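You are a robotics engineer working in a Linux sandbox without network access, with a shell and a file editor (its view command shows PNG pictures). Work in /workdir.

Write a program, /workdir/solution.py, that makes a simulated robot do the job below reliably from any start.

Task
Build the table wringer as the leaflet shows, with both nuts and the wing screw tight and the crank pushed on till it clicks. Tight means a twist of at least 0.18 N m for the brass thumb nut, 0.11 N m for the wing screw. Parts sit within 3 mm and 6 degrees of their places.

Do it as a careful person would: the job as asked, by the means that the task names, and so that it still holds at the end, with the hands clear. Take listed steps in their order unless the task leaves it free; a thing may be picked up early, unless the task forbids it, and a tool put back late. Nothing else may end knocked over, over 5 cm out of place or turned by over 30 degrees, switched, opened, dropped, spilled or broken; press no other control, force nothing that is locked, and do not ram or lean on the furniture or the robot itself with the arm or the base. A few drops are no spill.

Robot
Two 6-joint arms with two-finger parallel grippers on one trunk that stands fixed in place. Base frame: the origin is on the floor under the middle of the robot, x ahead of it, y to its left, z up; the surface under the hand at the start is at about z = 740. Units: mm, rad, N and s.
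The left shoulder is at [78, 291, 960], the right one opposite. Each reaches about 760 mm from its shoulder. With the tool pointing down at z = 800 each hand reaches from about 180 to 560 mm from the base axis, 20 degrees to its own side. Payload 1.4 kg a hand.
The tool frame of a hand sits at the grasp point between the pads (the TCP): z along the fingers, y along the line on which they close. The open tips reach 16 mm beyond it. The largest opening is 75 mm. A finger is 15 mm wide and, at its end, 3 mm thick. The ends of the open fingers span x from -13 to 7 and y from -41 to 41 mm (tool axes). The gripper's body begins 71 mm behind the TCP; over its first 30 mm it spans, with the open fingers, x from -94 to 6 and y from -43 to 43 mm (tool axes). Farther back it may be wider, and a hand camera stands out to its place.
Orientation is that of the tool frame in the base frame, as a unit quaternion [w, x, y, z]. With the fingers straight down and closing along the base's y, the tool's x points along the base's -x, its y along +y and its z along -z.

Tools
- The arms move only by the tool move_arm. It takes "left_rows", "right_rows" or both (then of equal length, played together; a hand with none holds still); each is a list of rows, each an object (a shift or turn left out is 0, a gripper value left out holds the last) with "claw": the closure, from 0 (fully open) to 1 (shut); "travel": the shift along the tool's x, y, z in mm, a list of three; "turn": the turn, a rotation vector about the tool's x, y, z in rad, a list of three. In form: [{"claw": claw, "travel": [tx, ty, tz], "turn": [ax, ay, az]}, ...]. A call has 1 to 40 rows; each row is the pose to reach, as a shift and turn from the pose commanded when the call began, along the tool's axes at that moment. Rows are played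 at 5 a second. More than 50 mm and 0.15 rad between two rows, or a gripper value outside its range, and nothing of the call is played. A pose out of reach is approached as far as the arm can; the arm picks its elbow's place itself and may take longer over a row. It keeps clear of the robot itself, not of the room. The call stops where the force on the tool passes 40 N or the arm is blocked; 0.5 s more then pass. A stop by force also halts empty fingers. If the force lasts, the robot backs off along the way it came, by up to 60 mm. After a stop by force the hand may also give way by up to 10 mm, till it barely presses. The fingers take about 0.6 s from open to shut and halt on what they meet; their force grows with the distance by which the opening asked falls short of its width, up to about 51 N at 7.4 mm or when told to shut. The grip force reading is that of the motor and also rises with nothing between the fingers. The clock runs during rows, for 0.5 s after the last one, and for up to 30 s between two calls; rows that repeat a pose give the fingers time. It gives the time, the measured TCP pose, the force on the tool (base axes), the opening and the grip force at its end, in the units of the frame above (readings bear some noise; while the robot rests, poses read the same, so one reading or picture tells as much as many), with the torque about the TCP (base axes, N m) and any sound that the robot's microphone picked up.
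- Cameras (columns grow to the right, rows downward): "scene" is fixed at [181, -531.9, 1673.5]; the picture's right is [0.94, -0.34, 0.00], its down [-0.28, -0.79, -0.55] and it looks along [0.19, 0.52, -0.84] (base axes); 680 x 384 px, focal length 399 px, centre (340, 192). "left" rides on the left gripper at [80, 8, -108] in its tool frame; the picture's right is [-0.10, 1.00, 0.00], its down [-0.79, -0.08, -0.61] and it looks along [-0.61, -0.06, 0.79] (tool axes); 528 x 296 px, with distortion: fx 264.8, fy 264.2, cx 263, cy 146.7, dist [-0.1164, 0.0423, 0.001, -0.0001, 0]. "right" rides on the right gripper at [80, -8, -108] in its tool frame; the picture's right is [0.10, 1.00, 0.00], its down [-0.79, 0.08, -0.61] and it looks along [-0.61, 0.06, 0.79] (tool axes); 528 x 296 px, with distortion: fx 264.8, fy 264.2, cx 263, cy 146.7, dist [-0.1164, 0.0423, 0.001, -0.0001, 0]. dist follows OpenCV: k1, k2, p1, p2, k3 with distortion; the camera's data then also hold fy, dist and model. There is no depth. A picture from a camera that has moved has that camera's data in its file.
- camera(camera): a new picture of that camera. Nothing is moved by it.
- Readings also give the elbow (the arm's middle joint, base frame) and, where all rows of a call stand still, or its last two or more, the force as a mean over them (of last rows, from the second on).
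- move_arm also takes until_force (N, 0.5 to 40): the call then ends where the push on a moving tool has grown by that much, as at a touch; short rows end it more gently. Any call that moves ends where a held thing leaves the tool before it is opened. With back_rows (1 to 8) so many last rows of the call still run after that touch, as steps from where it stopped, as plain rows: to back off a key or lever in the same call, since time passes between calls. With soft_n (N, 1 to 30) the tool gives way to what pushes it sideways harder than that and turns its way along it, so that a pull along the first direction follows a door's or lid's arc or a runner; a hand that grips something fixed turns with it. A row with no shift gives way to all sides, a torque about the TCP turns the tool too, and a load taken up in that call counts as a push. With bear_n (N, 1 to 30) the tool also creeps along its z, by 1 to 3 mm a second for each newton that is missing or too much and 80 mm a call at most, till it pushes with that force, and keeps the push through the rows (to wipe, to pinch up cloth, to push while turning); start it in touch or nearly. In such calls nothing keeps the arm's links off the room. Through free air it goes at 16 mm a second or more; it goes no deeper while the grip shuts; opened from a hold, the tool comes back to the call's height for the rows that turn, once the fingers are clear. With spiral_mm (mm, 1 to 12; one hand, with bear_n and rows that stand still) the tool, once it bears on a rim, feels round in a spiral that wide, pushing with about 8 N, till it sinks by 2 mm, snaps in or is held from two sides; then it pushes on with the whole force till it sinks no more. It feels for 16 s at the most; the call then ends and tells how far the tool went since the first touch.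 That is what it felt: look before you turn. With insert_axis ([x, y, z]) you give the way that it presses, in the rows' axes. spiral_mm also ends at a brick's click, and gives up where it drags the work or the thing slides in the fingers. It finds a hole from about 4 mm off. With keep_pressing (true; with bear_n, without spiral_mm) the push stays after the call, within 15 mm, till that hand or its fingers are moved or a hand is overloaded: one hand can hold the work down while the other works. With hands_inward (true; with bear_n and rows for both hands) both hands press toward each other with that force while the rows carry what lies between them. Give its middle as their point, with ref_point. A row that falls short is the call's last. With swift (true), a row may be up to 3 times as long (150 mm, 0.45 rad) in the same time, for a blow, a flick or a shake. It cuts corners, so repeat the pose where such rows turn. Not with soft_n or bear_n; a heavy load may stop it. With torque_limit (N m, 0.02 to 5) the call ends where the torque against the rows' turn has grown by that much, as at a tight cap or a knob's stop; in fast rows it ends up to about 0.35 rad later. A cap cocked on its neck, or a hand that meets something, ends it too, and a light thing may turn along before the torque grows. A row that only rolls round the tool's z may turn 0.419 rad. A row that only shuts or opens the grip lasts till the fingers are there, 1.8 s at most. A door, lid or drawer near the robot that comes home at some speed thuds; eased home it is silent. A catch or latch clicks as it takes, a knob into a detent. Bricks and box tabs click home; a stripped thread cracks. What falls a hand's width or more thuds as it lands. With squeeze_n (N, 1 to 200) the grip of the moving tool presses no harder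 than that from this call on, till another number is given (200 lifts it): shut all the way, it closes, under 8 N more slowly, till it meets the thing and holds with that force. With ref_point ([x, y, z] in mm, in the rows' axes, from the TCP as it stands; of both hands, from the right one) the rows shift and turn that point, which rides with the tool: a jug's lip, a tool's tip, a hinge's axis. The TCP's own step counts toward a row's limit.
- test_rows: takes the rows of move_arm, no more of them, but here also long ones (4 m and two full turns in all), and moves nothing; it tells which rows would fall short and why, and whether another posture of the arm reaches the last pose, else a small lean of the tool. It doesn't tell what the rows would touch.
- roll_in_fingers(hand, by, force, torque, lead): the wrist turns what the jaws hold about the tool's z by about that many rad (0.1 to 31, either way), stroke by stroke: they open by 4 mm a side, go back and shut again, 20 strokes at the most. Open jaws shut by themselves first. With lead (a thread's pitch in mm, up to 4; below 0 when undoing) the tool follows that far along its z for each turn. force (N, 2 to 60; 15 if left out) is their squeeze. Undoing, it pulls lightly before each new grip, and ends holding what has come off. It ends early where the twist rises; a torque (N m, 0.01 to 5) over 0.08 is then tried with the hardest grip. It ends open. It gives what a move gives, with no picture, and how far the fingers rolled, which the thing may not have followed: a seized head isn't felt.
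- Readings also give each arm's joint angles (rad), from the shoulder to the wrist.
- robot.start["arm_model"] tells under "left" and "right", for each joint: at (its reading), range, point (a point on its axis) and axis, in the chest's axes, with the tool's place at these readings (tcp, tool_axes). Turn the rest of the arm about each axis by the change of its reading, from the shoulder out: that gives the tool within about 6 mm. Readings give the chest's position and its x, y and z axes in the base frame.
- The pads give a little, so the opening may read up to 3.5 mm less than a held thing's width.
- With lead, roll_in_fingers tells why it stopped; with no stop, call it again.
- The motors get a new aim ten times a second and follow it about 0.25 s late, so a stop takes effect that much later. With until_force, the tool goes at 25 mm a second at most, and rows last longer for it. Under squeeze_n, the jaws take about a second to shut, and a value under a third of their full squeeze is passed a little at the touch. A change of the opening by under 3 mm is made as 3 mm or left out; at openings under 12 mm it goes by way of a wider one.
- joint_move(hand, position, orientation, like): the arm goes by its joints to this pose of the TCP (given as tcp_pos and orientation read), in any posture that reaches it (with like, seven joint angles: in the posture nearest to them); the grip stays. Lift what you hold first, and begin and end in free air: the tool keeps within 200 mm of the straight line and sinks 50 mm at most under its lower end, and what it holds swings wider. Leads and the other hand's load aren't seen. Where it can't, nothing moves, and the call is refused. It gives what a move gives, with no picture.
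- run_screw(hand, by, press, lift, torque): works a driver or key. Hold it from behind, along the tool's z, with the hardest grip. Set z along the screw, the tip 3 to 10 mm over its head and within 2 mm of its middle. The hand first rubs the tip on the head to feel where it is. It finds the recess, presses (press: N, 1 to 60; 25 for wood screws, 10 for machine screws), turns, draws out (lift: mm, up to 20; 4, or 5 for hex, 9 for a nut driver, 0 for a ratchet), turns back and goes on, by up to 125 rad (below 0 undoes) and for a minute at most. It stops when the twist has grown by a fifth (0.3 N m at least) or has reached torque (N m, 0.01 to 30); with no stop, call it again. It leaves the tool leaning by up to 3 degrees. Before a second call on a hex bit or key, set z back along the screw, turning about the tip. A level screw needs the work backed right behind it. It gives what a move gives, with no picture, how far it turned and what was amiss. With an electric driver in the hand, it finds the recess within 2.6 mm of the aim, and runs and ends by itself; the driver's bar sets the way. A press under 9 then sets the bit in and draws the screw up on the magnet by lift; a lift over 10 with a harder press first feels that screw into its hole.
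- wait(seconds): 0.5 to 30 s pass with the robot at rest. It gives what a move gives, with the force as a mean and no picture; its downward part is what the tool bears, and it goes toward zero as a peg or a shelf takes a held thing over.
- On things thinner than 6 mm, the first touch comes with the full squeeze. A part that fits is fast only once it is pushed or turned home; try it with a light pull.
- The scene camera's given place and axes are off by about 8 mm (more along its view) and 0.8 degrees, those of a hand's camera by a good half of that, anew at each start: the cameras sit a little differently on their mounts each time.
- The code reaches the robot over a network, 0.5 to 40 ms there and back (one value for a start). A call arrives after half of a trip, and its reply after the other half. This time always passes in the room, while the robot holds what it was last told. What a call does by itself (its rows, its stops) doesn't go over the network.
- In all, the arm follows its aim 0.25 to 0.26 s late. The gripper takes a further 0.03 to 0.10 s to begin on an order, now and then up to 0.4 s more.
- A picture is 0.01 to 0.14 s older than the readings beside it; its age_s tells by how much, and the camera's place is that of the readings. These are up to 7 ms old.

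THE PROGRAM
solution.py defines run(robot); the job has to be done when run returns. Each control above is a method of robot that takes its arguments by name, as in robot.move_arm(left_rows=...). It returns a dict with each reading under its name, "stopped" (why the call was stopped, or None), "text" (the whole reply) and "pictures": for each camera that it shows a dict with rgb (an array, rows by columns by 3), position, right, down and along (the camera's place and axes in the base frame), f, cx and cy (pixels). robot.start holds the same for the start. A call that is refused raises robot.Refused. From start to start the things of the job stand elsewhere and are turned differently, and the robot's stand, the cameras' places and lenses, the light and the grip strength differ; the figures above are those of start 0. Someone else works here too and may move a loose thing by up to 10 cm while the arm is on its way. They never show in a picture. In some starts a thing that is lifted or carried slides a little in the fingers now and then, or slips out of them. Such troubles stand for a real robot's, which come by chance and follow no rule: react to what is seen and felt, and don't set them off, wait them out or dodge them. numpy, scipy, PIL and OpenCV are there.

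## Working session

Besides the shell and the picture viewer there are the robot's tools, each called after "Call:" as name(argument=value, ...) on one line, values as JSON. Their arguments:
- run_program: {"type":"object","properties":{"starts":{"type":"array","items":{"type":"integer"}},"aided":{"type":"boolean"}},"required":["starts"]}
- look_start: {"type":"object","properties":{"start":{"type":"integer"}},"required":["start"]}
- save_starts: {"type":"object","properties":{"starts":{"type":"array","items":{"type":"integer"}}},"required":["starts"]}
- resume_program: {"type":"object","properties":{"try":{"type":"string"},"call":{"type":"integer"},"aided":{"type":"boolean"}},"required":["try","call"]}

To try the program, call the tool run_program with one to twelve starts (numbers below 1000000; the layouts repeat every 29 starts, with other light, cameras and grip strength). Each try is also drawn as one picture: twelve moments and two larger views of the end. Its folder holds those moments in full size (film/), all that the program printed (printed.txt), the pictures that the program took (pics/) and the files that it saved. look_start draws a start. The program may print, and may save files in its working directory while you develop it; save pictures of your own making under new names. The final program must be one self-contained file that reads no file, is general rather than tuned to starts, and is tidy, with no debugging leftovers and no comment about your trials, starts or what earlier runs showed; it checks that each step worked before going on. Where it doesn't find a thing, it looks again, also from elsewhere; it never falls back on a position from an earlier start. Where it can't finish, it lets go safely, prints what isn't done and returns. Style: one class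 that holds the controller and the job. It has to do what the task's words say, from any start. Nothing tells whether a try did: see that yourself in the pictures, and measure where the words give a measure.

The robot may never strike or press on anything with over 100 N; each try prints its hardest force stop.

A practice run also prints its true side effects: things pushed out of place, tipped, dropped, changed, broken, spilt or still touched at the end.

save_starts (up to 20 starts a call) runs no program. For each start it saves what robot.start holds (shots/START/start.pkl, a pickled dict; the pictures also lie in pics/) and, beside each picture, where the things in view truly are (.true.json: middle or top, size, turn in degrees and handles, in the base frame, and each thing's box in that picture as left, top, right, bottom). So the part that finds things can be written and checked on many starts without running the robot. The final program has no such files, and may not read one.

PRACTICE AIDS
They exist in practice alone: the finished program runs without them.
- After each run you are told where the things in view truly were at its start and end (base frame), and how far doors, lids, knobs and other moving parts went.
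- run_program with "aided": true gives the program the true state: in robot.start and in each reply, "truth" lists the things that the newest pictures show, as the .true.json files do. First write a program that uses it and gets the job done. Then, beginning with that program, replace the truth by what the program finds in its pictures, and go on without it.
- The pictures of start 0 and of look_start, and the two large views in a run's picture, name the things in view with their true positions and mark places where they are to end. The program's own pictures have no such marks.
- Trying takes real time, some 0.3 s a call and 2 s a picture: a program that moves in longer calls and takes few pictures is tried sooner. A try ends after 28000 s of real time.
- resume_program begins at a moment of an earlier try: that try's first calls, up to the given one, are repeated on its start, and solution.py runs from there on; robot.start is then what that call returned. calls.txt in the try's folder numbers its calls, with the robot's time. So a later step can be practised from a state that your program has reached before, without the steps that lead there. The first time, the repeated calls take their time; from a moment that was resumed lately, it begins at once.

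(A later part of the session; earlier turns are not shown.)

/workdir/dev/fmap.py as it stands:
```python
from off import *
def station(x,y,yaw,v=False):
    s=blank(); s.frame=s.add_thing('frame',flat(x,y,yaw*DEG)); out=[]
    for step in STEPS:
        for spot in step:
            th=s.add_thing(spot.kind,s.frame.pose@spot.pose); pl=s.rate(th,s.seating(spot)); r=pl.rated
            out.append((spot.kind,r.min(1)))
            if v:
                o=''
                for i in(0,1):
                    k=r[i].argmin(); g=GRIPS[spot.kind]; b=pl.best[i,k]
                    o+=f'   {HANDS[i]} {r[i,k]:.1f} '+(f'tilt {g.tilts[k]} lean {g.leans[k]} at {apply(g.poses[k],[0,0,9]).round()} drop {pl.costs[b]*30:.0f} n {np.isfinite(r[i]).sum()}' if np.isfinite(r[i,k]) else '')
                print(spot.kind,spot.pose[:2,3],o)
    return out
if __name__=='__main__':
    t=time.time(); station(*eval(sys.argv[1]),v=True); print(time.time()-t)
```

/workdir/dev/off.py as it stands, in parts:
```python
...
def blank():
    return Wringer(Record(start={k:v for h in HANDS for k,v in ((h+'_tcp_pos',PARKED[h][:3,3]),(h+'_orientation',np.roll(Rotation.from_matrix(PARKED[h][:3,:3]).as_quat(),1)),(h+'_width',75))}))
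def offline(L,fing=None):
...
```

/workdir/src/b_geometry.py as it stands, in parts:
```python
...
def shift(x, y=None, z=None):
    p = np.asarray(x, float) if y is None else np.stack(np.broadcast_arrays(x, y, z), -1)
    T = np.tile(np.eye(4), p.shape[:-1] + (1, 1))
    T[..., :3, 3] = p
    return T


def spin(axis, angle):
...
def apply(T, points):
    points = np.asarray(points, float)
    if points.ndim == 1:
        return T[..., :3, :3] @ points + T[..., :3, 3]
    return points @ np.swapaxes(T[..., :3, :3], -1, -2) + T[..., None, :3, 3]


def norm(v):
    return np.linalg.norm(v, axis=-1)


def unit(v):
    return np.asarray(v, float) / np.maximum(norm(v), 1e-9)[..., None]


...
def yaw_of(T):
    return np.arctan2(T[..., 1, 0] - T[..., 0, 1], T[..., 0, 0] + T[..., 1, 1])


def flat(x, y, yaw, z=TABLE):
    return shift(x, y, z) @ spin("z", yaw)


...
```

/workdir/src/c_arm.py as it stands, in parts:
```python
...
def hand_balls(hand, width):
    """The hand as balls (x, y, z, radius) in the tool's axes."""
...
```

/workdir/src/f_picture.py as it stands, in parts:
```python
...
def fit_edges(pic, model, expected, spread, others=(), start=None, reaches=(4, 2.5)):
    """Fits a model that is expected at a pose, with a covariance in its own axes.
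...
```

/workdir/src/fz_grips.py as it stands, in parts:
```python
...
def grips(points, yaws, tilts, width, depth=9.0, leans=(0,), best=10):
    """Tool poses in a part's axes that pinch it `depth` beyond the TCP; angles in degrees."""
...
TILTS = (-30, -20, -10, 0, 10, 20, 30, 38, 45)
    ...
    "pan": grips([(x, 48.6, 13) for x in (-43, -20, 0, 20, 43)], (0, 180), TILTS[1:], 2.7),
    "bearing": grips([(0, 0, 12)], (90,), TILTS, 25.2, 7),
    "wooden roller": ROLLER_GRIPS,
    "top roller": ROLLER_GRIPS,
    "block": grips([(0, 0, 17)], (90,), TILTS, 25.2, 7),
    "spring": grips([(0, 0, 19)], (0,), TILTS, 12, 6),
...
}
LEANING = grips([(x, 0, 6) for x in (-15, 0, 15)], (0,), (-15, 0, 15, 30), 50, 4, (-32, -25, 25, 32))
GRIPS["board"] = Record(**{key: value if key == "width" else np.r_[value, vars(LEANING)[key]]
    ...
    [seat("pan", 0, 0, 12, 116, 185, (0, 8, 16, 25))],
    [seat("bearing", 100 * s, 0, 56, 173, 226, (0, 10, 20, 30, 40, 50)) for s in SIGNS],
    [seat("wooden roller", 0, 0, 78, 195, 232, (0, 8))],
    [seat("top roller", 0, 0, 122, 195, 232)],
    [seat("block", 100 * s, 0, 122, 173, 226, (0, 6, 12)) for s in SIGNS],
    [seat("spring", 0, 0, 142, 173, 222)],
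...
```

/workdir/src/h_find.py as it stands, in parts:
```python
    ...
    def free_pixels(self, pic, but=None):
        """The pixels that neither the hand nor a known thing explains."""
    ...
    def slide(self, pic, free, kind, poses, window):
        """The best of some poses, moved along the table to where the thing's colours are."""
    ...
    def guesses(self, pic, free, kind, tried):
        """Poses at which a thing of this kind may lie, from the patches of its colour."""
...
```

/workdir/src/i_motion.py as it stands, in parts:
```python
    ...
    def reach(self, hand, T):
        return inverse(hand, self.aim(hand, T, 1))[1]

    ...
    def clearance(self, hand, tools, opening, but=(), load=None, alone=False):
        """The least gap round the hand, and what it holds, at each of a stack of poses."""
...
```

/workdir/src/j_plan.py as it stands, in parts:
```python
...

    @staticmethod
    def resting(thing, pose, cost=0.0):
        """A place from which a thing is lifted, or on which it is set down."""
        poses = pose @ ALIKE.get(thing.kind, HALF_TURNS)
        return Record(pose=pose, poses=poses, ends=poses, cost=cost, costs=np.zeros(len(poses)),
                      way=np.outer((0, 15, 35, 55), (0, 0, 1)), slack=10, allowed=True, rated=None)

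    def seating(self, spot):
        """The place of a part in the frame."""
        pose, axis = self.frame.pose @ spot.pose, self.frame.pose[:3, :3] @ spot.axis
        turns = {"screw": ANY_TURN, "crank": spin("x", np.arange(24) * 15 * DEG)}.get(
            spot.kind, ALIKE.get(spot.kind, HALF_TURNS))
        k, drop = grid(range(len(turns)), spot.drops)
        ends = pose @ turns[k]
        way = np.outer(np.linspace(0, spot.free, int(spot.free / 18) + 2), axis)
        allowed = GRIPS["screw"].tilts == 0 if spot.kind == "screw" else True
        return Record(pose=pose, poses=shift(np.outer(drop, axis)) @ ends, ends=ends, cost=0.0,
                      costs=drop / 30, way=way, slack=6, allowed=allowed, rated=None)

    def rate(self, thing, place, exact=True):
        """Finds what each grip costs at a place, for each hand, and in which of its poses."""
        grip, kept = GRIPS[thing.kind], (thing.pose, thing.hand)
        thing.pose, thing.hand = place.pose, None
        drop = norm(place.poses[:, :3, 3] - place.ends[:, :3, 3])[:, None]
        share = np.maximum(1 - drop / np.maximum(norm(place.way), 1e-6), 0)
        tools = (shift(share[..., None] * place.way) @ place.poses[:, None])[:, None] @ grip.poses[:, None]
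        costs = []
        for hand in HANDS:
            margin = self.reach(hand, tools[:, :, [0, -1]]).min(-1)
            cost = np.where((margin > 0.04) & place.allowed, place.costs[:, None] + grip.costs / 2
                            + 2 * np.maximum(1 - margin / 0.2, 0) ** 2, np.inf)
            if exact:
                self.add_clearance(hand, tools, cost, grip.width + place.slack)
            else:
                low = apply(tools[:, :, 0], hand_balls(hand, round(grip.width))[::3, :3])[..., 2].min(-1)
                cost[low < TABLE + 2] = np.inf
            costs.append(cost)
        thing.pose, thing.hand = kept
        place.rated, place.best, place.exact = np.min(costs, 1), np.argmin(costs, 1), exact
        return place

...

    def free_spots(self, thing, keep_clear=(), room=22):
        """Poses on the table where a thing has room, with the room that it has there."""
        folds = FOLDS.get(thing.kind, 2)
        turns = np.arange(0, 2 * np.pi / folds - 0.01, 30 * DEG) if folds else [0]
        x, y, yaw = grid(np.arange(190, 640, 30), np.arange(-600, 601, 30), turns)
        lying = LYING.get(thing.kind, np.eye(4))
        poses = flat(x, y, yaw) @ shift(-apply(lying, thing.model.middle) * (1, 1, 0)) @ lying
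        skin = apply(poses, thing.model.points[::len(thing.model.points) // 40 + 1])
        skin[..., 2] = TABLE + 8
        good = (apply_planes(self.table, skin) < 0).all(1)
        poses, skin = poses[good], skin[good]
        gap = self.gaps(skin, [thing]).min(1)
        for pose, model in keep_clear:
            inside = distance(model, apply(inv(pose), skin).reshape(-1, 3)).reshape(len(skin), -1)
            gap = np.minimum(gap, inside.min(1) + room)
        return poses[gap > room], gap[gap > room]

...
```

```bash
cd /workdir; python3 - <<'E'
s=open('src/fz_grips.py').read()
s=s.replace('"bearing": grips([(0, 0, 12)], (90,), TILTS, 25.2, 7)','"bearing": grips([(0, 0, 15)], (90,), TILTS, 25.2, best=0)')
s=s.replace('"block": grips([(0, 0, 17)], (90,), TILTS, 25.2, 7)','"block": grips([(0, 0, 21)], (90,), TILTS, 25.2)')
s=s.replace('(0, 10, 20, 30, 40, 50))','(20, 30, 40, 50, 60, 70))').replace('(0, 6, 12))','(12, 18, 26))')
s=s.replace('(-15, 0, 15, 30), 50, 4, (-32, -25, 25, 32))','(0, 15, 30, 45), 50, 4, (-32, -25, 25, 32))')
open('src/fz_grips.py','w').write(s)
E
cd dev; cat > fmap2.py <<'E'
from fmap import *
import multiprocessing as mp
s0=blank()
def arc(P,tilt,depth):
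    best=0
    for h in HANDS:
        T=shift(P)@spin('z',np.arange(72)*5*DEG)@spin('y',-tilt*DEG)@DOWN@shift(0,0,-depth)
        ok=np.tile(s0.reach(h,T)>.06,2); r=0
        for o in ok: r=r+1 if o else 0; best=max(best,r)
    return min(best*5,360)
def job(a):
    o=station(*a); F=flat(a[0],a[1],a[2]*DEG)
    return a,o,[[arc(apply(F,(*st,230.5)),t,7) for t in(0,15,30)] for st in STUDS],[arc(apply(F,(0,0,245)),t,9) for t in(0,15,30)]
if __name__=='__main__':
    A=list(product((280,320,360,400),(-200,-140,-80,-20,40,100,160,220),range(-90,90,15)))
    pickle.dump(mp.Pool(2).map(job,A,4),open('../tmp/fmap.pkl','wb'))
E
export OMP_NUM_THREADS=1 OPENBLAS_NUM_THREADS=1; time python3 fmap2.py; python3 - <<'E'
import pickle,numpy as np
R=pickle.load(open('/workdir/tmp/fmap.pkl','rb'))
rows=[]
for a,o,n,w in R:
    c=np.array([r.min() for k,r in o]); bad=[k for k,r in o if not np.isfinite(r.min())]
    rows.append((len([b for b in bad if b!='crank']),np.minimum(c[:-1],9).sum(),a,''.join('-' if not np.isfinite(r.min()) else 'B' if np.isfinite(r).all() else 'LR'[r.argmin()] for k,r in o),n,w))
for r in sorted(rows,key=lambda r:r[:2])[:60]: print(r[0],round(r[1],1),*r[2:])
E
```

```text
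2 35.4 (400, -200, 60) RBRRRBRRRBRBRR--RRB [[0, 140, 155], [245, 225, 195]] [70, 190, 175]
2 35.6 (400, -200, 75) BBRRRBRRRBRBRR--RRB [[10, 155, 160], [245, 225, 195]] [70, 190, 175]
2 35.7 (400, -140, 60) BBRRRBRRRBBBBR--RRB [[0, 85, 145], [245, 225, 195]] [40, 175, 165]
2 36.0 (360, -200, 75) BLRRRBRRRBRBRR--RRB [[60, 190, 175], [250, 230, 195]] [245, 205, 180]
2 36.0 (400, -140, 75) BBRRBBRRBBBBBR--RRB [[0, 110, 150], [240, 230, 190]] [40, 175, 165]
2 36.1 (360, -80, 75) BRRBBBRBBBBBBR--RRB [[0, 135, 155], [245, 225, 195]] [45, 180, 170]
2 36.3 (400, -140, 45) RBRRRLRRRBBBBR--RRB [[0, 30, 140], [245, 225, 195]] [40, 175, 165]
2 36.4 (360, -140, 75) BLRRBBRBBBBBBR--RRB [[15, 160, 165], [245, 225, 195]] [240, 200, 180]
2 37.3 (400, -200, -30) BRLRBRLRBRBRBR--RRR [[20, 165, 165], [240, 230, 190]] [70, 190, 175]
2 37.4 (360, 100, 30) BLRRBLRBBBBBBL--BBL [[10, 160, 160], [245, 225, 195]] [60, 185, 175]
2 37.6 (400, 220, 60) LLLLBLLLBLBLBL--LLL [[40, 180, 175], [245, 225, 195]] [80, 190, 175]
2 37.7 (360, 100, 45) BLBRBLRBBBBBBL--BBL [[35, 175, 175], [245, 225, 185]] [60, 185, 175]
2 37.8 (360, -80, 60) BBRRBBRBBBBBBR--RRB [[0, 80, 145], [245, 225, 195]] [45, 180, 170]
2 38.2 (360, -200, -30) BRLRRRLRRRBRBR--RRR [[80, 200, 175], [245, 225, 195]] [245, 205, 180]
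2 38.5 (400, 160, 45) BLLBBLLBBLBLBL--LBL [[5, 155, 165], [240, 230, 190]] [50, 180, 170]
2 38.6 (400, -140, 30) RLRRRLRRRBBBBR--RRL [[0, 0, 140], [245, 230, 195]] [40, 175, 165]
2 38.8 (360, 160, 45) BLRRBLRBBLBLBL--LBL [[60, 190, 175], [240, 230, 190]] [245, 205, 175]
2 39.3 (360, -80, 30) BLRRRLRRRBLBLR--RRL [[0, 80, 140], [245, 230, 195]] [45, 180, 170]
2 39.6 (360, -80, 45) BLRRRLRRRBBBBR--RRL [[0, 60, 140], [245, 225, 195]] [45, 180, 170]
2 40.6 (360, -140, 30) RLRRRLRRRBBBBR--RRB [[0, 140, 160], [250, 225, 195]] [240, 200, 180]
3 43.5 (400, -200, -15) BR-RRRLRRRBRBR--RRR [[0, 150, 160], [245, 225, 195]] [70, 190, 175]
3 43.6 (360, -140, -30) B-LBBRLBBRBRBR--RRR [[60, 195, 175], [245, 225, 195]] [240, 200, 180]
3 43.6 (400, 160, -60) LL-LLBLLLBLBLL--BLB [[0, 140, 160], [245, 225, 195]] [50, 180, 170]
3 43.7 (400, -140, -30) B-LRBRBBBRBRBR--RRR [[5, 155, 160], [245, 225, 185]] [40, 175, 165]
3 43.8 (360, 220, 75) L-LLBLLBBLBLBL--LL- [[240, 225, 190], [245, 225, 195]] [245, 205, 185]
3 44.0 (400, -140, -75) B-LRBRBBBRBRBR--RLR [[245, 215, 185], [20, 165, 165]] [40, 175, 165]
3 44.1 (400, 220, 45) BLL-BLLLBLBLBL--LBL [[15, 160, 165], [245, 230, 195]] [80, 190, 175]
3 44.1 (400, -200, 45) RBRRRB-RRBRBBR--RRB [[0, 125, 155], [245, 225, 195]] [70, 190, 175]
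3 44.1 (360, -140, -45) B-LBBRLBBRBRBR--RBR [[240, 210, 180], [245, 225, 185]] [240, 200, 180]
3 44.2 (360, 160, 60) B-LBBLLBBLBLBL--LBL [[245, 205, 185], [240, 230, 190]] [245, 205, 175]
3 44.3 (400, -140, -15) BR-RBRLBBRBRBR--RRR [[0, 125, 155], [245, 225, 195]] [40, 175, 165]
3 44.4 (400, 160, 60) BL-BBLLBBLBLBL--LBL [[35, 175, 170], [240, 220, 185]] [50, 180, 170]
3 44.4 (400, 160, 15) BLR-BLRBBLBLBL--BBL [[0, 110, 150], [245, 230, 195]] [50, 180, 170]
3 44.4 (400, -80, 60) BBRRRBRRRBBBB---RRB [[0, 0, 115], [240, 230, 190]] [0, 150, 160]
3 44.5 (400, 160, 30) BLR-BLRBBLBLBL--BBL [[0, 130, 155], [245, 225, 195]] [50, 180, 170]
3 44.5 (360, 220, 30) BLR-LLRLLLBLBL--LBL [[50, 185, 175], [245, 225, 195]] [245, 205, 185]
3 44.6 (400, -20, 75) BBRBBBRBBBBBB---BRB [[0, 135, 155], [240, 220, 190]] [0, 110, 145]
3 44.6 (400, 100, 30) BLBBBLRBBBBBB---BBL [[0, 95, 145], [245, 225, 190]] [15, 165, 165]
3 44.7 (400, -200, -90) BRLRBRBRRRBRBR---BR [[245, 225, 195], [35, 175, 170]] [70, 190, 175]
3 44.7 (400, 220, 15) BLR-LLRLLLBLBL--BBL [[0, 130, 155], [245, 225, 195]] [80, 190, 175]
3 44.7 (400, -80, 75) BBRRBBRBBBBBB---RRB [[0, 0, 140], [240, 230, 190]] [0, 150, 160]
3 44.8 (400, -140, -90) BRLRBRBBBRBRBR---BR [[245, 225, 190], [0, 140, 155]] [40, 175, 165]
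3 44.8 (400, 220, 30) BLR-LLRLLLBLBL--LBL [[0, 145, 160], [245, 225, 195]] [80, 190, 175]
3 44.8 (360, -20, 75) BRRBBBRBBBBBB---BRB [[30, 175, 170], [245, 225, 195]] [0, 150, 160]
3 44.8 (400, -20, 30) BLRRBLRBBBBBB---RRL [[0, 0, 90], [245, 225, 185]] [0, 110, 145]
3 44.9 (400, 40, 30) BLRBBLBBBBBBB---RBL [[0, 0, 130], [75, 195, 175]] [0, 130, 150]
3 44.9 (400, 40, -75) BLRBBBBBBBBBB---BBB [[15, 160, 165], [245, 210, 185]] [0, 130, 150]
3 44.9 (400, -80, 30) BLRRRLRRRBBBB---RRL [[0, 0, 115], [245, 230, 190]] [0, 150, 160]
3 44.9 (400, -20, 45) BLRRRLBRRBBBB---RRL [[0, 0, 120], [245, 225, 185]] [0, 110, 145]
3 45.0 (400, -20, 60) BLRRBLRRRBBBB---RRL [[0, 80, 145], [245, 225, 190]] [0, 110, 145]
3 45.3 (400, -80, 45) RLRRRLRRRBBBB---RRL [[0, 0, 110], [245, 230, 190]] [0, 150, 160]
3 45.6 (360, 40, 45) BLRBBLRBBBBBB---BBL [[5, 150, 160], [240, 220, 185]] [10, 160, 165]
3 45.6 (360, -20, 45) BLRRBLRRRBBBB---RRL [[0, 100, 145], [245, 225, 195]] [0, 150, 160]
3 45.8 (320, 100, 45) B-RBBLRRBBRBRL--BBL [[110, 210, 180], [245, 225, 195]] [240, 200, 180]
3 45.8 (360, -80, -30) B-LRBRLBBBBBBR--RBR [[35, 180, 170], [240, 210, 180]] [45, 180, 170]
3 45.8 (400, 40, 45) BLRRBLBRBBBBB---BBL [[0, 90, 145], [75, 200, 180]] [0, 130, 150]
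3 46.0 (360, 160, 30) BLR-BLRLBLRLRL--BBL [[35, 175, 170], [245, 225, 195]] [245, 205, 175]
3 46.4 (320, 160, 75) B-LRBLLRBLBLBL--LB- [[245, 225, 195], [240, 230, 190]] [245, 210, 180]
3 46.6 (360, -140, 60) BBRRRB-RRBBBBR--RRB [[0, 150, 160], [245, 225, 195]] [240, 200, 180]
3 46.6 (320, 40, 75) B-RRBLRRRBBBBL--BB- [[245, 225, 185], [245, 225, 190]] [50, 185, 175]
real	4m16.923s
user	8m27.859s
sys	0m0.345s
```

```bash
cd /workdir; python3 - <<'E'
s=open('src/j_plan.py').read()
a=s.index('    def rate('); b=s.index('    def free_spots')
s=s[:a]+'''    @staticmethod
    def backed(tools, mm):
        """Tool poses drawn back upward, as far as that is square to the fingers' closing."""
        across = tools[..., :3, 1]
        return shift(mm * unit((0, 0, 1) - across * across[..., 2:])) @ tools

    def rate(self, thing, place, exact=True):
        """Finds what each grip costs at a place, for each hand, and in which of its poses."""
        grip, kept = GRIPS[thing.kind], (thing.pose, thing.hand)
        thing.pose, thing.hand = place.pose, None
        drop = norm(place.poses[:, :3, 3] - place.ends[:, :3, 3])[:, None]
        share = np.maximum(1 - drop / np.maximum(norm(place.way), 1e-6), 0)
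        tools = (shift(share[..., None] * place.way) @ place.poses[:, None])[:, None] @ grip.poses[:, None]
        costs = []
        for hand in HANDS:
            ends = np.stack([tools[:, :, 0], tools[:, :, -1], self.backed(tools[:, :, 0], 35)])
            margin = self.reach(hand, ends).min(0)
            cost = np.where((margin > 0.04) & place.allowed, place.costs[:, None] + grip.costs / 2
                            + 2 * np.maximum(1 - margin / 0.2, 0) ** 2, np.inf)
            if exact:
                self.add_clearance(hand, thing, tools, cost, grip.width + place.slack)
            else:
                low = apply(tools[:, :, 0], hand_balls(hand, round(grip.width))[::3, :3])[..., 2].min(-1)
                cost[low < TABLE + 2] = np.inf
            costs.append(cost)
        thing.pose, thing.hand = kept
        place.rated, place.best, place.exact = np.min(costs, 1), np.argmin(costs, 1), exact
        return place

    def add_clearance(self, hand, thing, tools, cost, opening):
        """Adds a cost for lack of room, wherever that may decide between the poses of a grip."""
        done = np.zeros(cost.shape, bool)
        while True:
            best = cost.argmin(0), np.arange(cost.shape[1])
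            todo = ~done[best] & np.isfinite(cost[best])
            if not todo.any():
                return
            pick = best[0][todo], best[1][todo]
            paths = np.concatenate([tools[pick], *(self.backed(tools[pick][:, :1], mm)
                                                   for mm in (15, 35))], 1)
            gap = self.clearance(hand, paths[:, 0], opening, [thing], alone=True)
            gap[self.clearance(hand, paths[:, 0], opening, alone=True) < 1] = 0
            clear = gap > 1.5
            if clear.any():
                rest = self.clearance(hand, paths[clear, 1:].reshape(-1, 4, 4), opening, [thing], alone=True)
                gap[clear] = np.minimum(gap[clear], rest.reshape(clear.sum(), -1).min(1))
            cost[pick] += np.where(gap > 1.5, 3 * np.maximum(1 - gap / 7, 0) ** 2, np.inf)
            done[pick] = True

'''+s[b:]
open('src/j_plan.py','w').write(s)
E
cd dev; export OMP_NUM_THREADS=1 OPENBLAS_NUM_THREADS=1; python3 fmap.py 360,100,45; sed -i 's/(280,320,360,400),(-200,-140,-80,-20,40,100,160,220)/(330,365,400,435),(-200,-140,-80,-20,40,100,160,220,280)/' fmap2.py; time python3 fmap2.py; cat > fshow.py <<'E'
import pickle,numpy as np
R=pickle.load(open('/workdir/tmp/fmap.pkl','rb'))
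rows=[]
for a,o,n,w in R:
    c=np.array([r.min() for k,r in o]); bad=[k for k,r in o if not np.isfinite(r.min())]
    rows.append((len([b for b in bad if b!='crank']),np.minimum(c[:-1],9).sum(),a,''.join('-' if not np.isfinite(r.min()) else 'B' if np.isfinite(r).all() else 'LR'[r.argmin()] for k,r in o),n,w))
for r in sorted(rows,key=lambda r:r[:2])[:45]: print(r[0],round(r[1],1),*r[2:])
E
python3 fshow.py
```

```text
pan [0. 0.]    left 0.6 tilt 30 lean 0 at [ 0. 49. 13.] drop 8 n 10   right 0.5 tilt 20 lean 0 at [-20.  49.  13.] drop 0 n 7
bearing [100.   0.]    left 2.6 tilt 30 lean 0 at [ 0.  0. 15.] drop 70 n 1   right inf 
bearing [-100.    0.]    left 3.1 tilt 0 lean 0 at [ 0.  0. 15.] drop 40 n 1   right 2.2 tilt -10 lean 0 at [ 0.  0. 15.] drop 50 n 7
wooden roller [0. 0.]    left 3.0 tilt 20 lean 0 at [43.  0. -5.] drop 8 n 1   right 0.1 tilt 20 lean 0 at [-13.   0.  -5.] drop 0 n 8
top roller [0. 0.]    left 0.1 tilt 0 lean 0 at [-15.   0.  -5.] drop 0 n 21   right 0.1 tilt 20 lean 0 at [-13.   0.  -5.] drop 0 n 12
block [100.   0.]    left 0.6 tilt 20 lean 0 at [ 0.  0. 21.] drop 18 n 3   right inf 
block [-100.    0.]    left inf    right 1.3 tilt -20 lean 0 at [ 0.  0. 21.] drop 18 n 6
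spring [0. 0.]    left 0.1 tilt 10 lean 0 at [ 1.  0. 16.] drop 0 n 3   right 0.1 tilt 30 lean 0 at [ 1.  0. 16.] drop 0 n 1
beam [0. 0.]    left 0.1 tilt 20 lean 0 at [21.  0. 10.] drop 0 n 10   right 0.2 tilt 30 lean 0 at [ 1.  0. 10.] drop 0 n 3
collar [100.  -16.5]    left 1.0 tilt 10 lean 0 at [-0.  0. 11.] drop 0 n 8   right 2.0 tilt 45 lean 0 at [-0.  0. 11.] drop 0 n 1
collar [-100.    16.5]    left 1.4 tilt -20 lean 0 at [ 0.  0. 11.] drop 0 n 2   right 1.5 tilt -10 lean 0 at [ 0.  0. 11.] drop 0 n 5
nut [100.  -16.5]    left 0.0 tilt 20 lean 0 at [ 1.  0. 11.] drop 0 n 7   right 0.4 tilt 45 lean 0 at [ 1.  0. 12.] drop 0 n 1
nut [-100.    16.5]    left 0.4 tilt -20 lean 0 at [-1.  0. 11.] drop 0 n 2   right 0.5 tilt -20 lean 0 at [-1.  0. 11.] drop 0 n 5
screw [0. 0.]    left 1.0 tilt 0 lean 0 at [ 0.  0. 52.] drop 0 n 1   right inf 
board [ 0.  57.6]    left inf    right inf 
board [  0.  -57.6]    left inf    right 1.2 tilt 15 lean 32 at [1. 3. 2.] drop 0 n 15
guide [ 60.  -57.6]    left 0.1 tilt 0 lean 0 at [ 0.  0. 13.] drop 0 n 3   right 1.1 tilt -30 lean 0 at [-1.  0. 13.] drop 0 n 3
guide [-60.  -57.6]    left 0.1 tilt 0 lean 0 at [ 0.  0. 13.] drop 0 n 3   right 0.1 tilt 0 lean 0 at [ 0.  0. 13.] drop 0 n 7
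crank [120.   0.]    left 0.3 tilt 38 lean 0 at [15. 28.  0.] drop 0 n 3   right inf 
2.3551855087280273
0 12.3 (400, -140, 60) BBRBBBRRRBBBBRBRRRB [[0, 85, 145], [245, 225, 195]] [40, 175, 165]
0 12.5 (400, -200, 60) RBRBBBRRRBRBRRBRRRB [[0, 140, 155], [245, 225, 195]] [70, 190, 175]
0 12.6 (400, -140, 45) RBRBBLRRRBBBBRBRRRB [[0, 30, 140], [245, 225, 195]] [40, 175, 165]
0 13.0 (400, 160, 15) BLRBBLRBBLBLBLLBBBL [[0, 110, 150], [245, 230, 195]] [50, 180, 170]
0 13.2 (400, 160, 30) BLRBBLRBBLBLBLLBBBL [[0, 130, 155], [245, 225, 195]] [50, 180, 170]
0 13.2 (400, 220, 15) BLRBBLRLLLBLBLLBBBL [[0, 130, 155], [245, 225, 195]] [80, 190, 175]
0 13.3 (435, 280, 45) LLLLLLLLLLBLBLLBLLL [[0, 105, 145], [245, 225, 195]] [40, 180, 170]
0 13.8 (365, 100, 30) BLRRBLRBBBBBRLLRBBL [[5, 150, 160], [245, 230, 190]] [55, 185, 170]
0 13.8 (365, 220, 30) BLRBBLRLLLBLBLLBLBL [[45, 180, 170], [250, 225, 195]] [245, 205, 180]
0 13.9 (400, 220, 30) BLRBBLRLLLBLBLLBLBL [[0, 145, 160], [245, 225, 195]] [80, 190, 175]
0 14.0 (400, -200, -30) BRLBBRLRBRBRBRBRRRR [[20, 165, 165], [240, 230, 190]] [70, 190, 175]
0 14.4 (400, 220, 45) BLLLBLLLBLBLBLLBLBL [[15, 160, 165], [245, 230, 195]] [80, 190, 175]
0 14.6 (365, -200, -30) BRLBBRLRRRBRBRBRRRR [[70, 195, 175], [245, 225, 195]] [240, 205, 180]
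0 14.7 (400, -140, 30) RLRBBLRRRBBBBRBRRRL [[0, 0, 140], [245, 230, 195]] [40, 175, 165]
0 14.8 (365, 160, 30) BLRBBLRBBLRLRLLBBBL [[30, 175, 165], [245, 225, 195]] [245, 200, 175]
0 15.4 (400, 160, 45) BLLBBLLBBLBLBLLRLBL [[5, 155, 165], [240, 230, 190]] [50, 180, 170]
0 15.5 (365, -140, 30) RLRBBLRRRBBBBRBRRRL [[0, 135, 155], [245, 225, 195]] [95, 195, 180]
0 16.9 (400, 160, 0) BLRBBLRLLLBLBLLBBBB [[0, 95, 145], [250, 230, 200]] [50, 180, 170]
1 18.8 (400, 280, -45) LL-LLLLLLLLLLLLBBBB [[30, 175, 170], [250, 230, 200]] [115, 200, 175]
1 19.2 (435, 280, -30) LL-LLLLLLLLLLLLBBBB [[0, 105, 145], [245, 225, 195]] [40, 180, 170]
1 19.2 (400, 160, -60) LL-BBBLLLBLBLLLBBLB [[0, 140, 160], [245, 225, 195]] [50, 180, 170]
1 19.4 (400, -140, -15) BR-BBRLBBRBRBRBRRRR [[0, 125, 155], [245, 225, 195]] [40, 175, 165]
1 19.6 (400, 280, -30) LL-LLLLLLLLLLLLBBBB [[10, 155, 165], [245, 225, 195]] [115, 200, 175]
1 19.6 (435, 280, -45) LL-LLLLLLLLLLLLBBBB [[0, 130, 155], [245, 225, 190]] [40, 180, 170]
1 19.7 (400, -200, -15) BR-BBRLRRRBRBRBRRRR [[0, 150, 160], [245, 225, 195]] [70, 190, 175]
1 19.8 (400, -140, -30) B-LBBRBBBRBRBRBRRRR [[5, 155, 160], [245, 225, 185]] [40, 175, 165]
1 20.0 (400, 160, -45) LL-BBBLLLBBBBLLBBLB [[0, 115, 150], [245, 225, 195]] [50, 180, 170]
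1 20.0 (365, -140, -30) B-LBBRLBBRBRBRBRRRR [[55, 185, 175], [245, 225, 195]] [95, 195, 180]
1 20.1 (365, -200, 75) BLRRBBRRRBRBRR-RRRR [[50, 185, 175], [245, 225, 195]] [240, 205, 180]
1 20.5 (400, 220, -45) LL-LLBLLLBLBLLLBBBB [[5, 150, 160], [245, 225, 195]] [80, 190, 175]
1 20.5 (435, -200, 45) RBRRRRRRRRRRR-BRRRB [[0, 0, 135], [245, 230, 195]] [25, 165, 165]
1 20.5 (400, -140, 75) BBRBBBRRBBBBBR-RRRB [[0, 110, 150], [240, 230, 190]] [40, 175, 165]
1 20.5 (365, -140, 75) BBRBBBRBBBBBBR-RRRR [[10, 155, 165], [245, 225, 195]] [95, 195, 180]
1 20.5 (435, 220, 30) LLLLBLLLLLBLB-LBLBL [[0, 75, 145], [240, 230, 190]] [30, 170, 170]
1 20.6 (400, 100, 30) BLBBBLRBBBBBB-LRBBL [[0, 95, 145], [245, 225, 190]] [15, 165, 165]
1 20.6 (435, 160, 15) BLBBBLBLBLBLB-LBBBL [[0, 0, 125], [245, 225, 195]] [10, 155, 165]
1 20.7 (435, 280, 60) LLLLLLLLLLBLBLL-LLL [[0, 140, 160], [240, 230, 190]] [40, 180, 170]
1 20.7 (400, -20, 30) BLRBBLRBBBBBB-BRRRL [[0, 0, 90], [245, 225, 185]] [0, 110, 145]
1 20.8 (435, -200, 60) RBRBBBRRRBRBR-BRRRB [[0, 50, 140], [245, 225, 195]] [25, 165, 165]
1 20.8 (435, -140, 60) RBRBBBRRRBBBB-BRRRB [[0, 0, 120], [245, 225, 195]] [0, 150, 160]
1 20.8 (435, 280, 30) LLLLLL-LLLBLBLLBLBL [[0, 80, 140], [245, 225, 195]] [40, 180, 170]
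1 20.8 (400, -200, 45) RBRBBB-RRBRBRRBRRRB [[0, 125, 155], [245, 225, 195]] [70, 190, 175]
1 21.0 (435, -80, 30) BLRBBLBRRBBBB-BRRRL [[0, 0, 60], [240, 230, 190]] [0, 115, 150]
1 21.0 (435, -140, 45) RLRBBLRRRBBBB-BRRRL [[0, 0, 105], [245, 225, 195]] [0, 150, 160]
1 21.1 (400, -80, 60) BBRBBBRRRBBBB-BRRRB [[0, 0, 115], [240, 230, 190]] [0, 150, 160]
real	6m31.191s
user	12m50.599s
sys	0m0.632s
```

```bash
cd /workdir/dev; export OMP_NUM_THREADS=1 OPENBLAS_NUM_THREADS=1; cat > t22.py <<'E'
from det import *
for st in sys.argv[1].split(','):
    L=pickle.load(open(glob.glob(f'/workdir/runs/015_start{st}')[0]+'/log.pkl','rb')); s,P=offline(L); P=[p for p in P if p and p.tag=='survey']
    tr=[t for p in L for t in p['truth'] or [] if t['name']=='wringer frame'][0]; o=[]
    for i,pic in enumerate(P):
        free=s.free_pixels(pic)
        for pose in s.guesses(pic,free,'frame',[]):
            m=s.slide(pic,free,'frame',[pose],4); T=inv(s.eye(pic))@pose
            f=fit_edges(pic,SHAPES['frame'],T,np.diag([15**2]*3+[.05**2,.05**2,.1**2]),reaches=(8,5,3,2.5))
            o.append((i,pose[:2,3].round().tolist(),round(yaw_of(pose)/DEG),int(m.gain),round(m.colour,2),round(m.sight,2),round(f.share,2),int(f.count)))
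    print(st,tr['centre'],tr['yaw']); [print('   ',*x) for x in o]
E
python3 t22.py 40,33,42,57,32
```

```text
40 [574.0, 25.0, 849.0] 84.0
    0 [561.0, 9.0] 82 11827 1.64 0.87 0.93 482
    0 [535.0, -820.0] 128 3818 1.32 0.57 0.04 265
    1 [271.0, -731.0] 172 15101 0.92 0.82 0.05 607
    1 [401.0, -727.0] -178 5953 0.78 0.6 0.07 418
    2 [566.0, 11.0] 82 14418 1.69 0.89 0.93 553
    4 [563.0, 18.0] 82 14073 1.65 0.55 0.85 511
    7 [590.0, 38.0] -100 13469 1.36 0.74 0.79 567
    9 [587.0, 26.0] 80 12423 1.58 0.83 0.93 516
    11 [589.0, 15.0] 80 11122 1.63 0.82 0.95 471
33 [571.0, 16.0, 849.0] -105.0
    0 [453.0, -619.0] 138 5778 1.04 0.89 0.02 468
    0 [555.0, 51.0] -108 8042 1.41 0.67 0.93 367
    1 [270.0, -710.0] -15 13547 0.78 0.83 0.05 616
    1 [399.0, -705.0] -168 6162 0.73 0.67 0.1 453
    2 [550.0, 44.0] -105 11920 1.33 0.9 0.87 576
    4 [536.0, 50.0] -103 4940 0.79 0.36 0.58 473
    7 [552.0, -4.0] 72 9954 1.33 0.45 0.88 445
    8 [553.0, 30.0] -92 7147 1.15 0.3 0.93 297
    8 [987.0, 759.0] -128 2381 0.92 0.79 0.05 289
    9 [559.0, 4.0] -105 13509 1.54 0.87 0.9 535
    10 [525.0, 41.0] -95 4018 0.74 0.32 0.7 265
    11 [558.0, 6.0] -105 11024 1.54 0.84 0.89 472
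42 [617.0, 158.0, 849.0] 76.0
    0 [403.0, -562.0] -5 4715 0.98 0.65 0.13 375
    0 [640.0, 164.0] 78 4412 1.51 0.37 0.96 225
    1 [352.0, -620.0] -178 15128 1.07 0.9 0.14 671
    2 [638.0, 170.0] 78 13434 1.6 0.97 0.9 615
    4 [635.0, 168.0] 80 14435 1.55 0.74 0.88 556
    6 [607.0, 186.0] 80 11868 1.52 0.38 0.88 448
    7 [608.0, 155.0] 75 14344 1.41 0.93 0.92 634
    8 [594.0, 194.0] 80 13780 1.28 0.85 0.89 672
    9 [940.0, -556.0] 180 6040 1.25 0.72 0.11 419
    9 [608.0, 159.0] 75 7282 1.48 0.64 0.89 382
    10 [582.0, 195.0] 78 10273 1.24 0.73 0.9 551
    11 [597.0, 171.0] 88 4267 1.35 0.46 0.92 250
57 [532.0, 84.0, 849.0] -95.0
    0 [170.0, -352.0] 95 2882 0.59 0.31 0.19 292
    0 [509.0, 96.0] 85 9034 1.37 0.63 0.71 383
    0 [513.0, -697.0] 130 4431 1.07 0.8 0.02 398
    1 [269.0, -702.0] 152 17631 0.98 0.92 0.08 613
    2 [509.0, 86.0] -93 17392 1.4 0.98 0.83 707
    7 [516.0, 62.0] -98 8879 1.2 0.42 0.9 445
    8 [540.0, 69.0] -93 12875 1.59 0.39 0.85 412
    8 [968.0, 759.0] -140 2369 0.89 0.82 0.11 300
    9 [524.0, 73.0] -95 14751 1.59 0.9 0.89 556
    10 [543.0, 75.0] -93 11170 1.59 0.45 0.87 394
    11 [520.0, 75.0] -95 8546 1.65 0.59 0.94 302
32 [526.0, 74.0, 849.0] 171.0
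    0 [498.0, 105.0] 175 10840 1.5 0.7 0.87 434
    0 [413.0, -626.0] 90 4659 1.01 0.65 0.04 355
    1 [393.0, -666.0] 180 10604 0.94 0.82 0.17 614
    2 [481.0, 99.0] -8 16492 1.45 0.8 0.6 637
    3 [562.0, -671.0] -178 11149 1.18 0.93 0.15 594
    7 [861.0, -619.0] 0 5778 1.4 0.3 0.19 246
    7 [521.0, 64.0] -173 7640 1.1 0.35 0.5 436
    8 [831.0, 742.0] -3 1871 0.67 0.59 0.14 290
    9 [516.0, 95.0] 170 16606 1.67 0.94 0.91 629
    11 [512.0, 93.0] 170 8198 1.68 0.53 0.94 280
```

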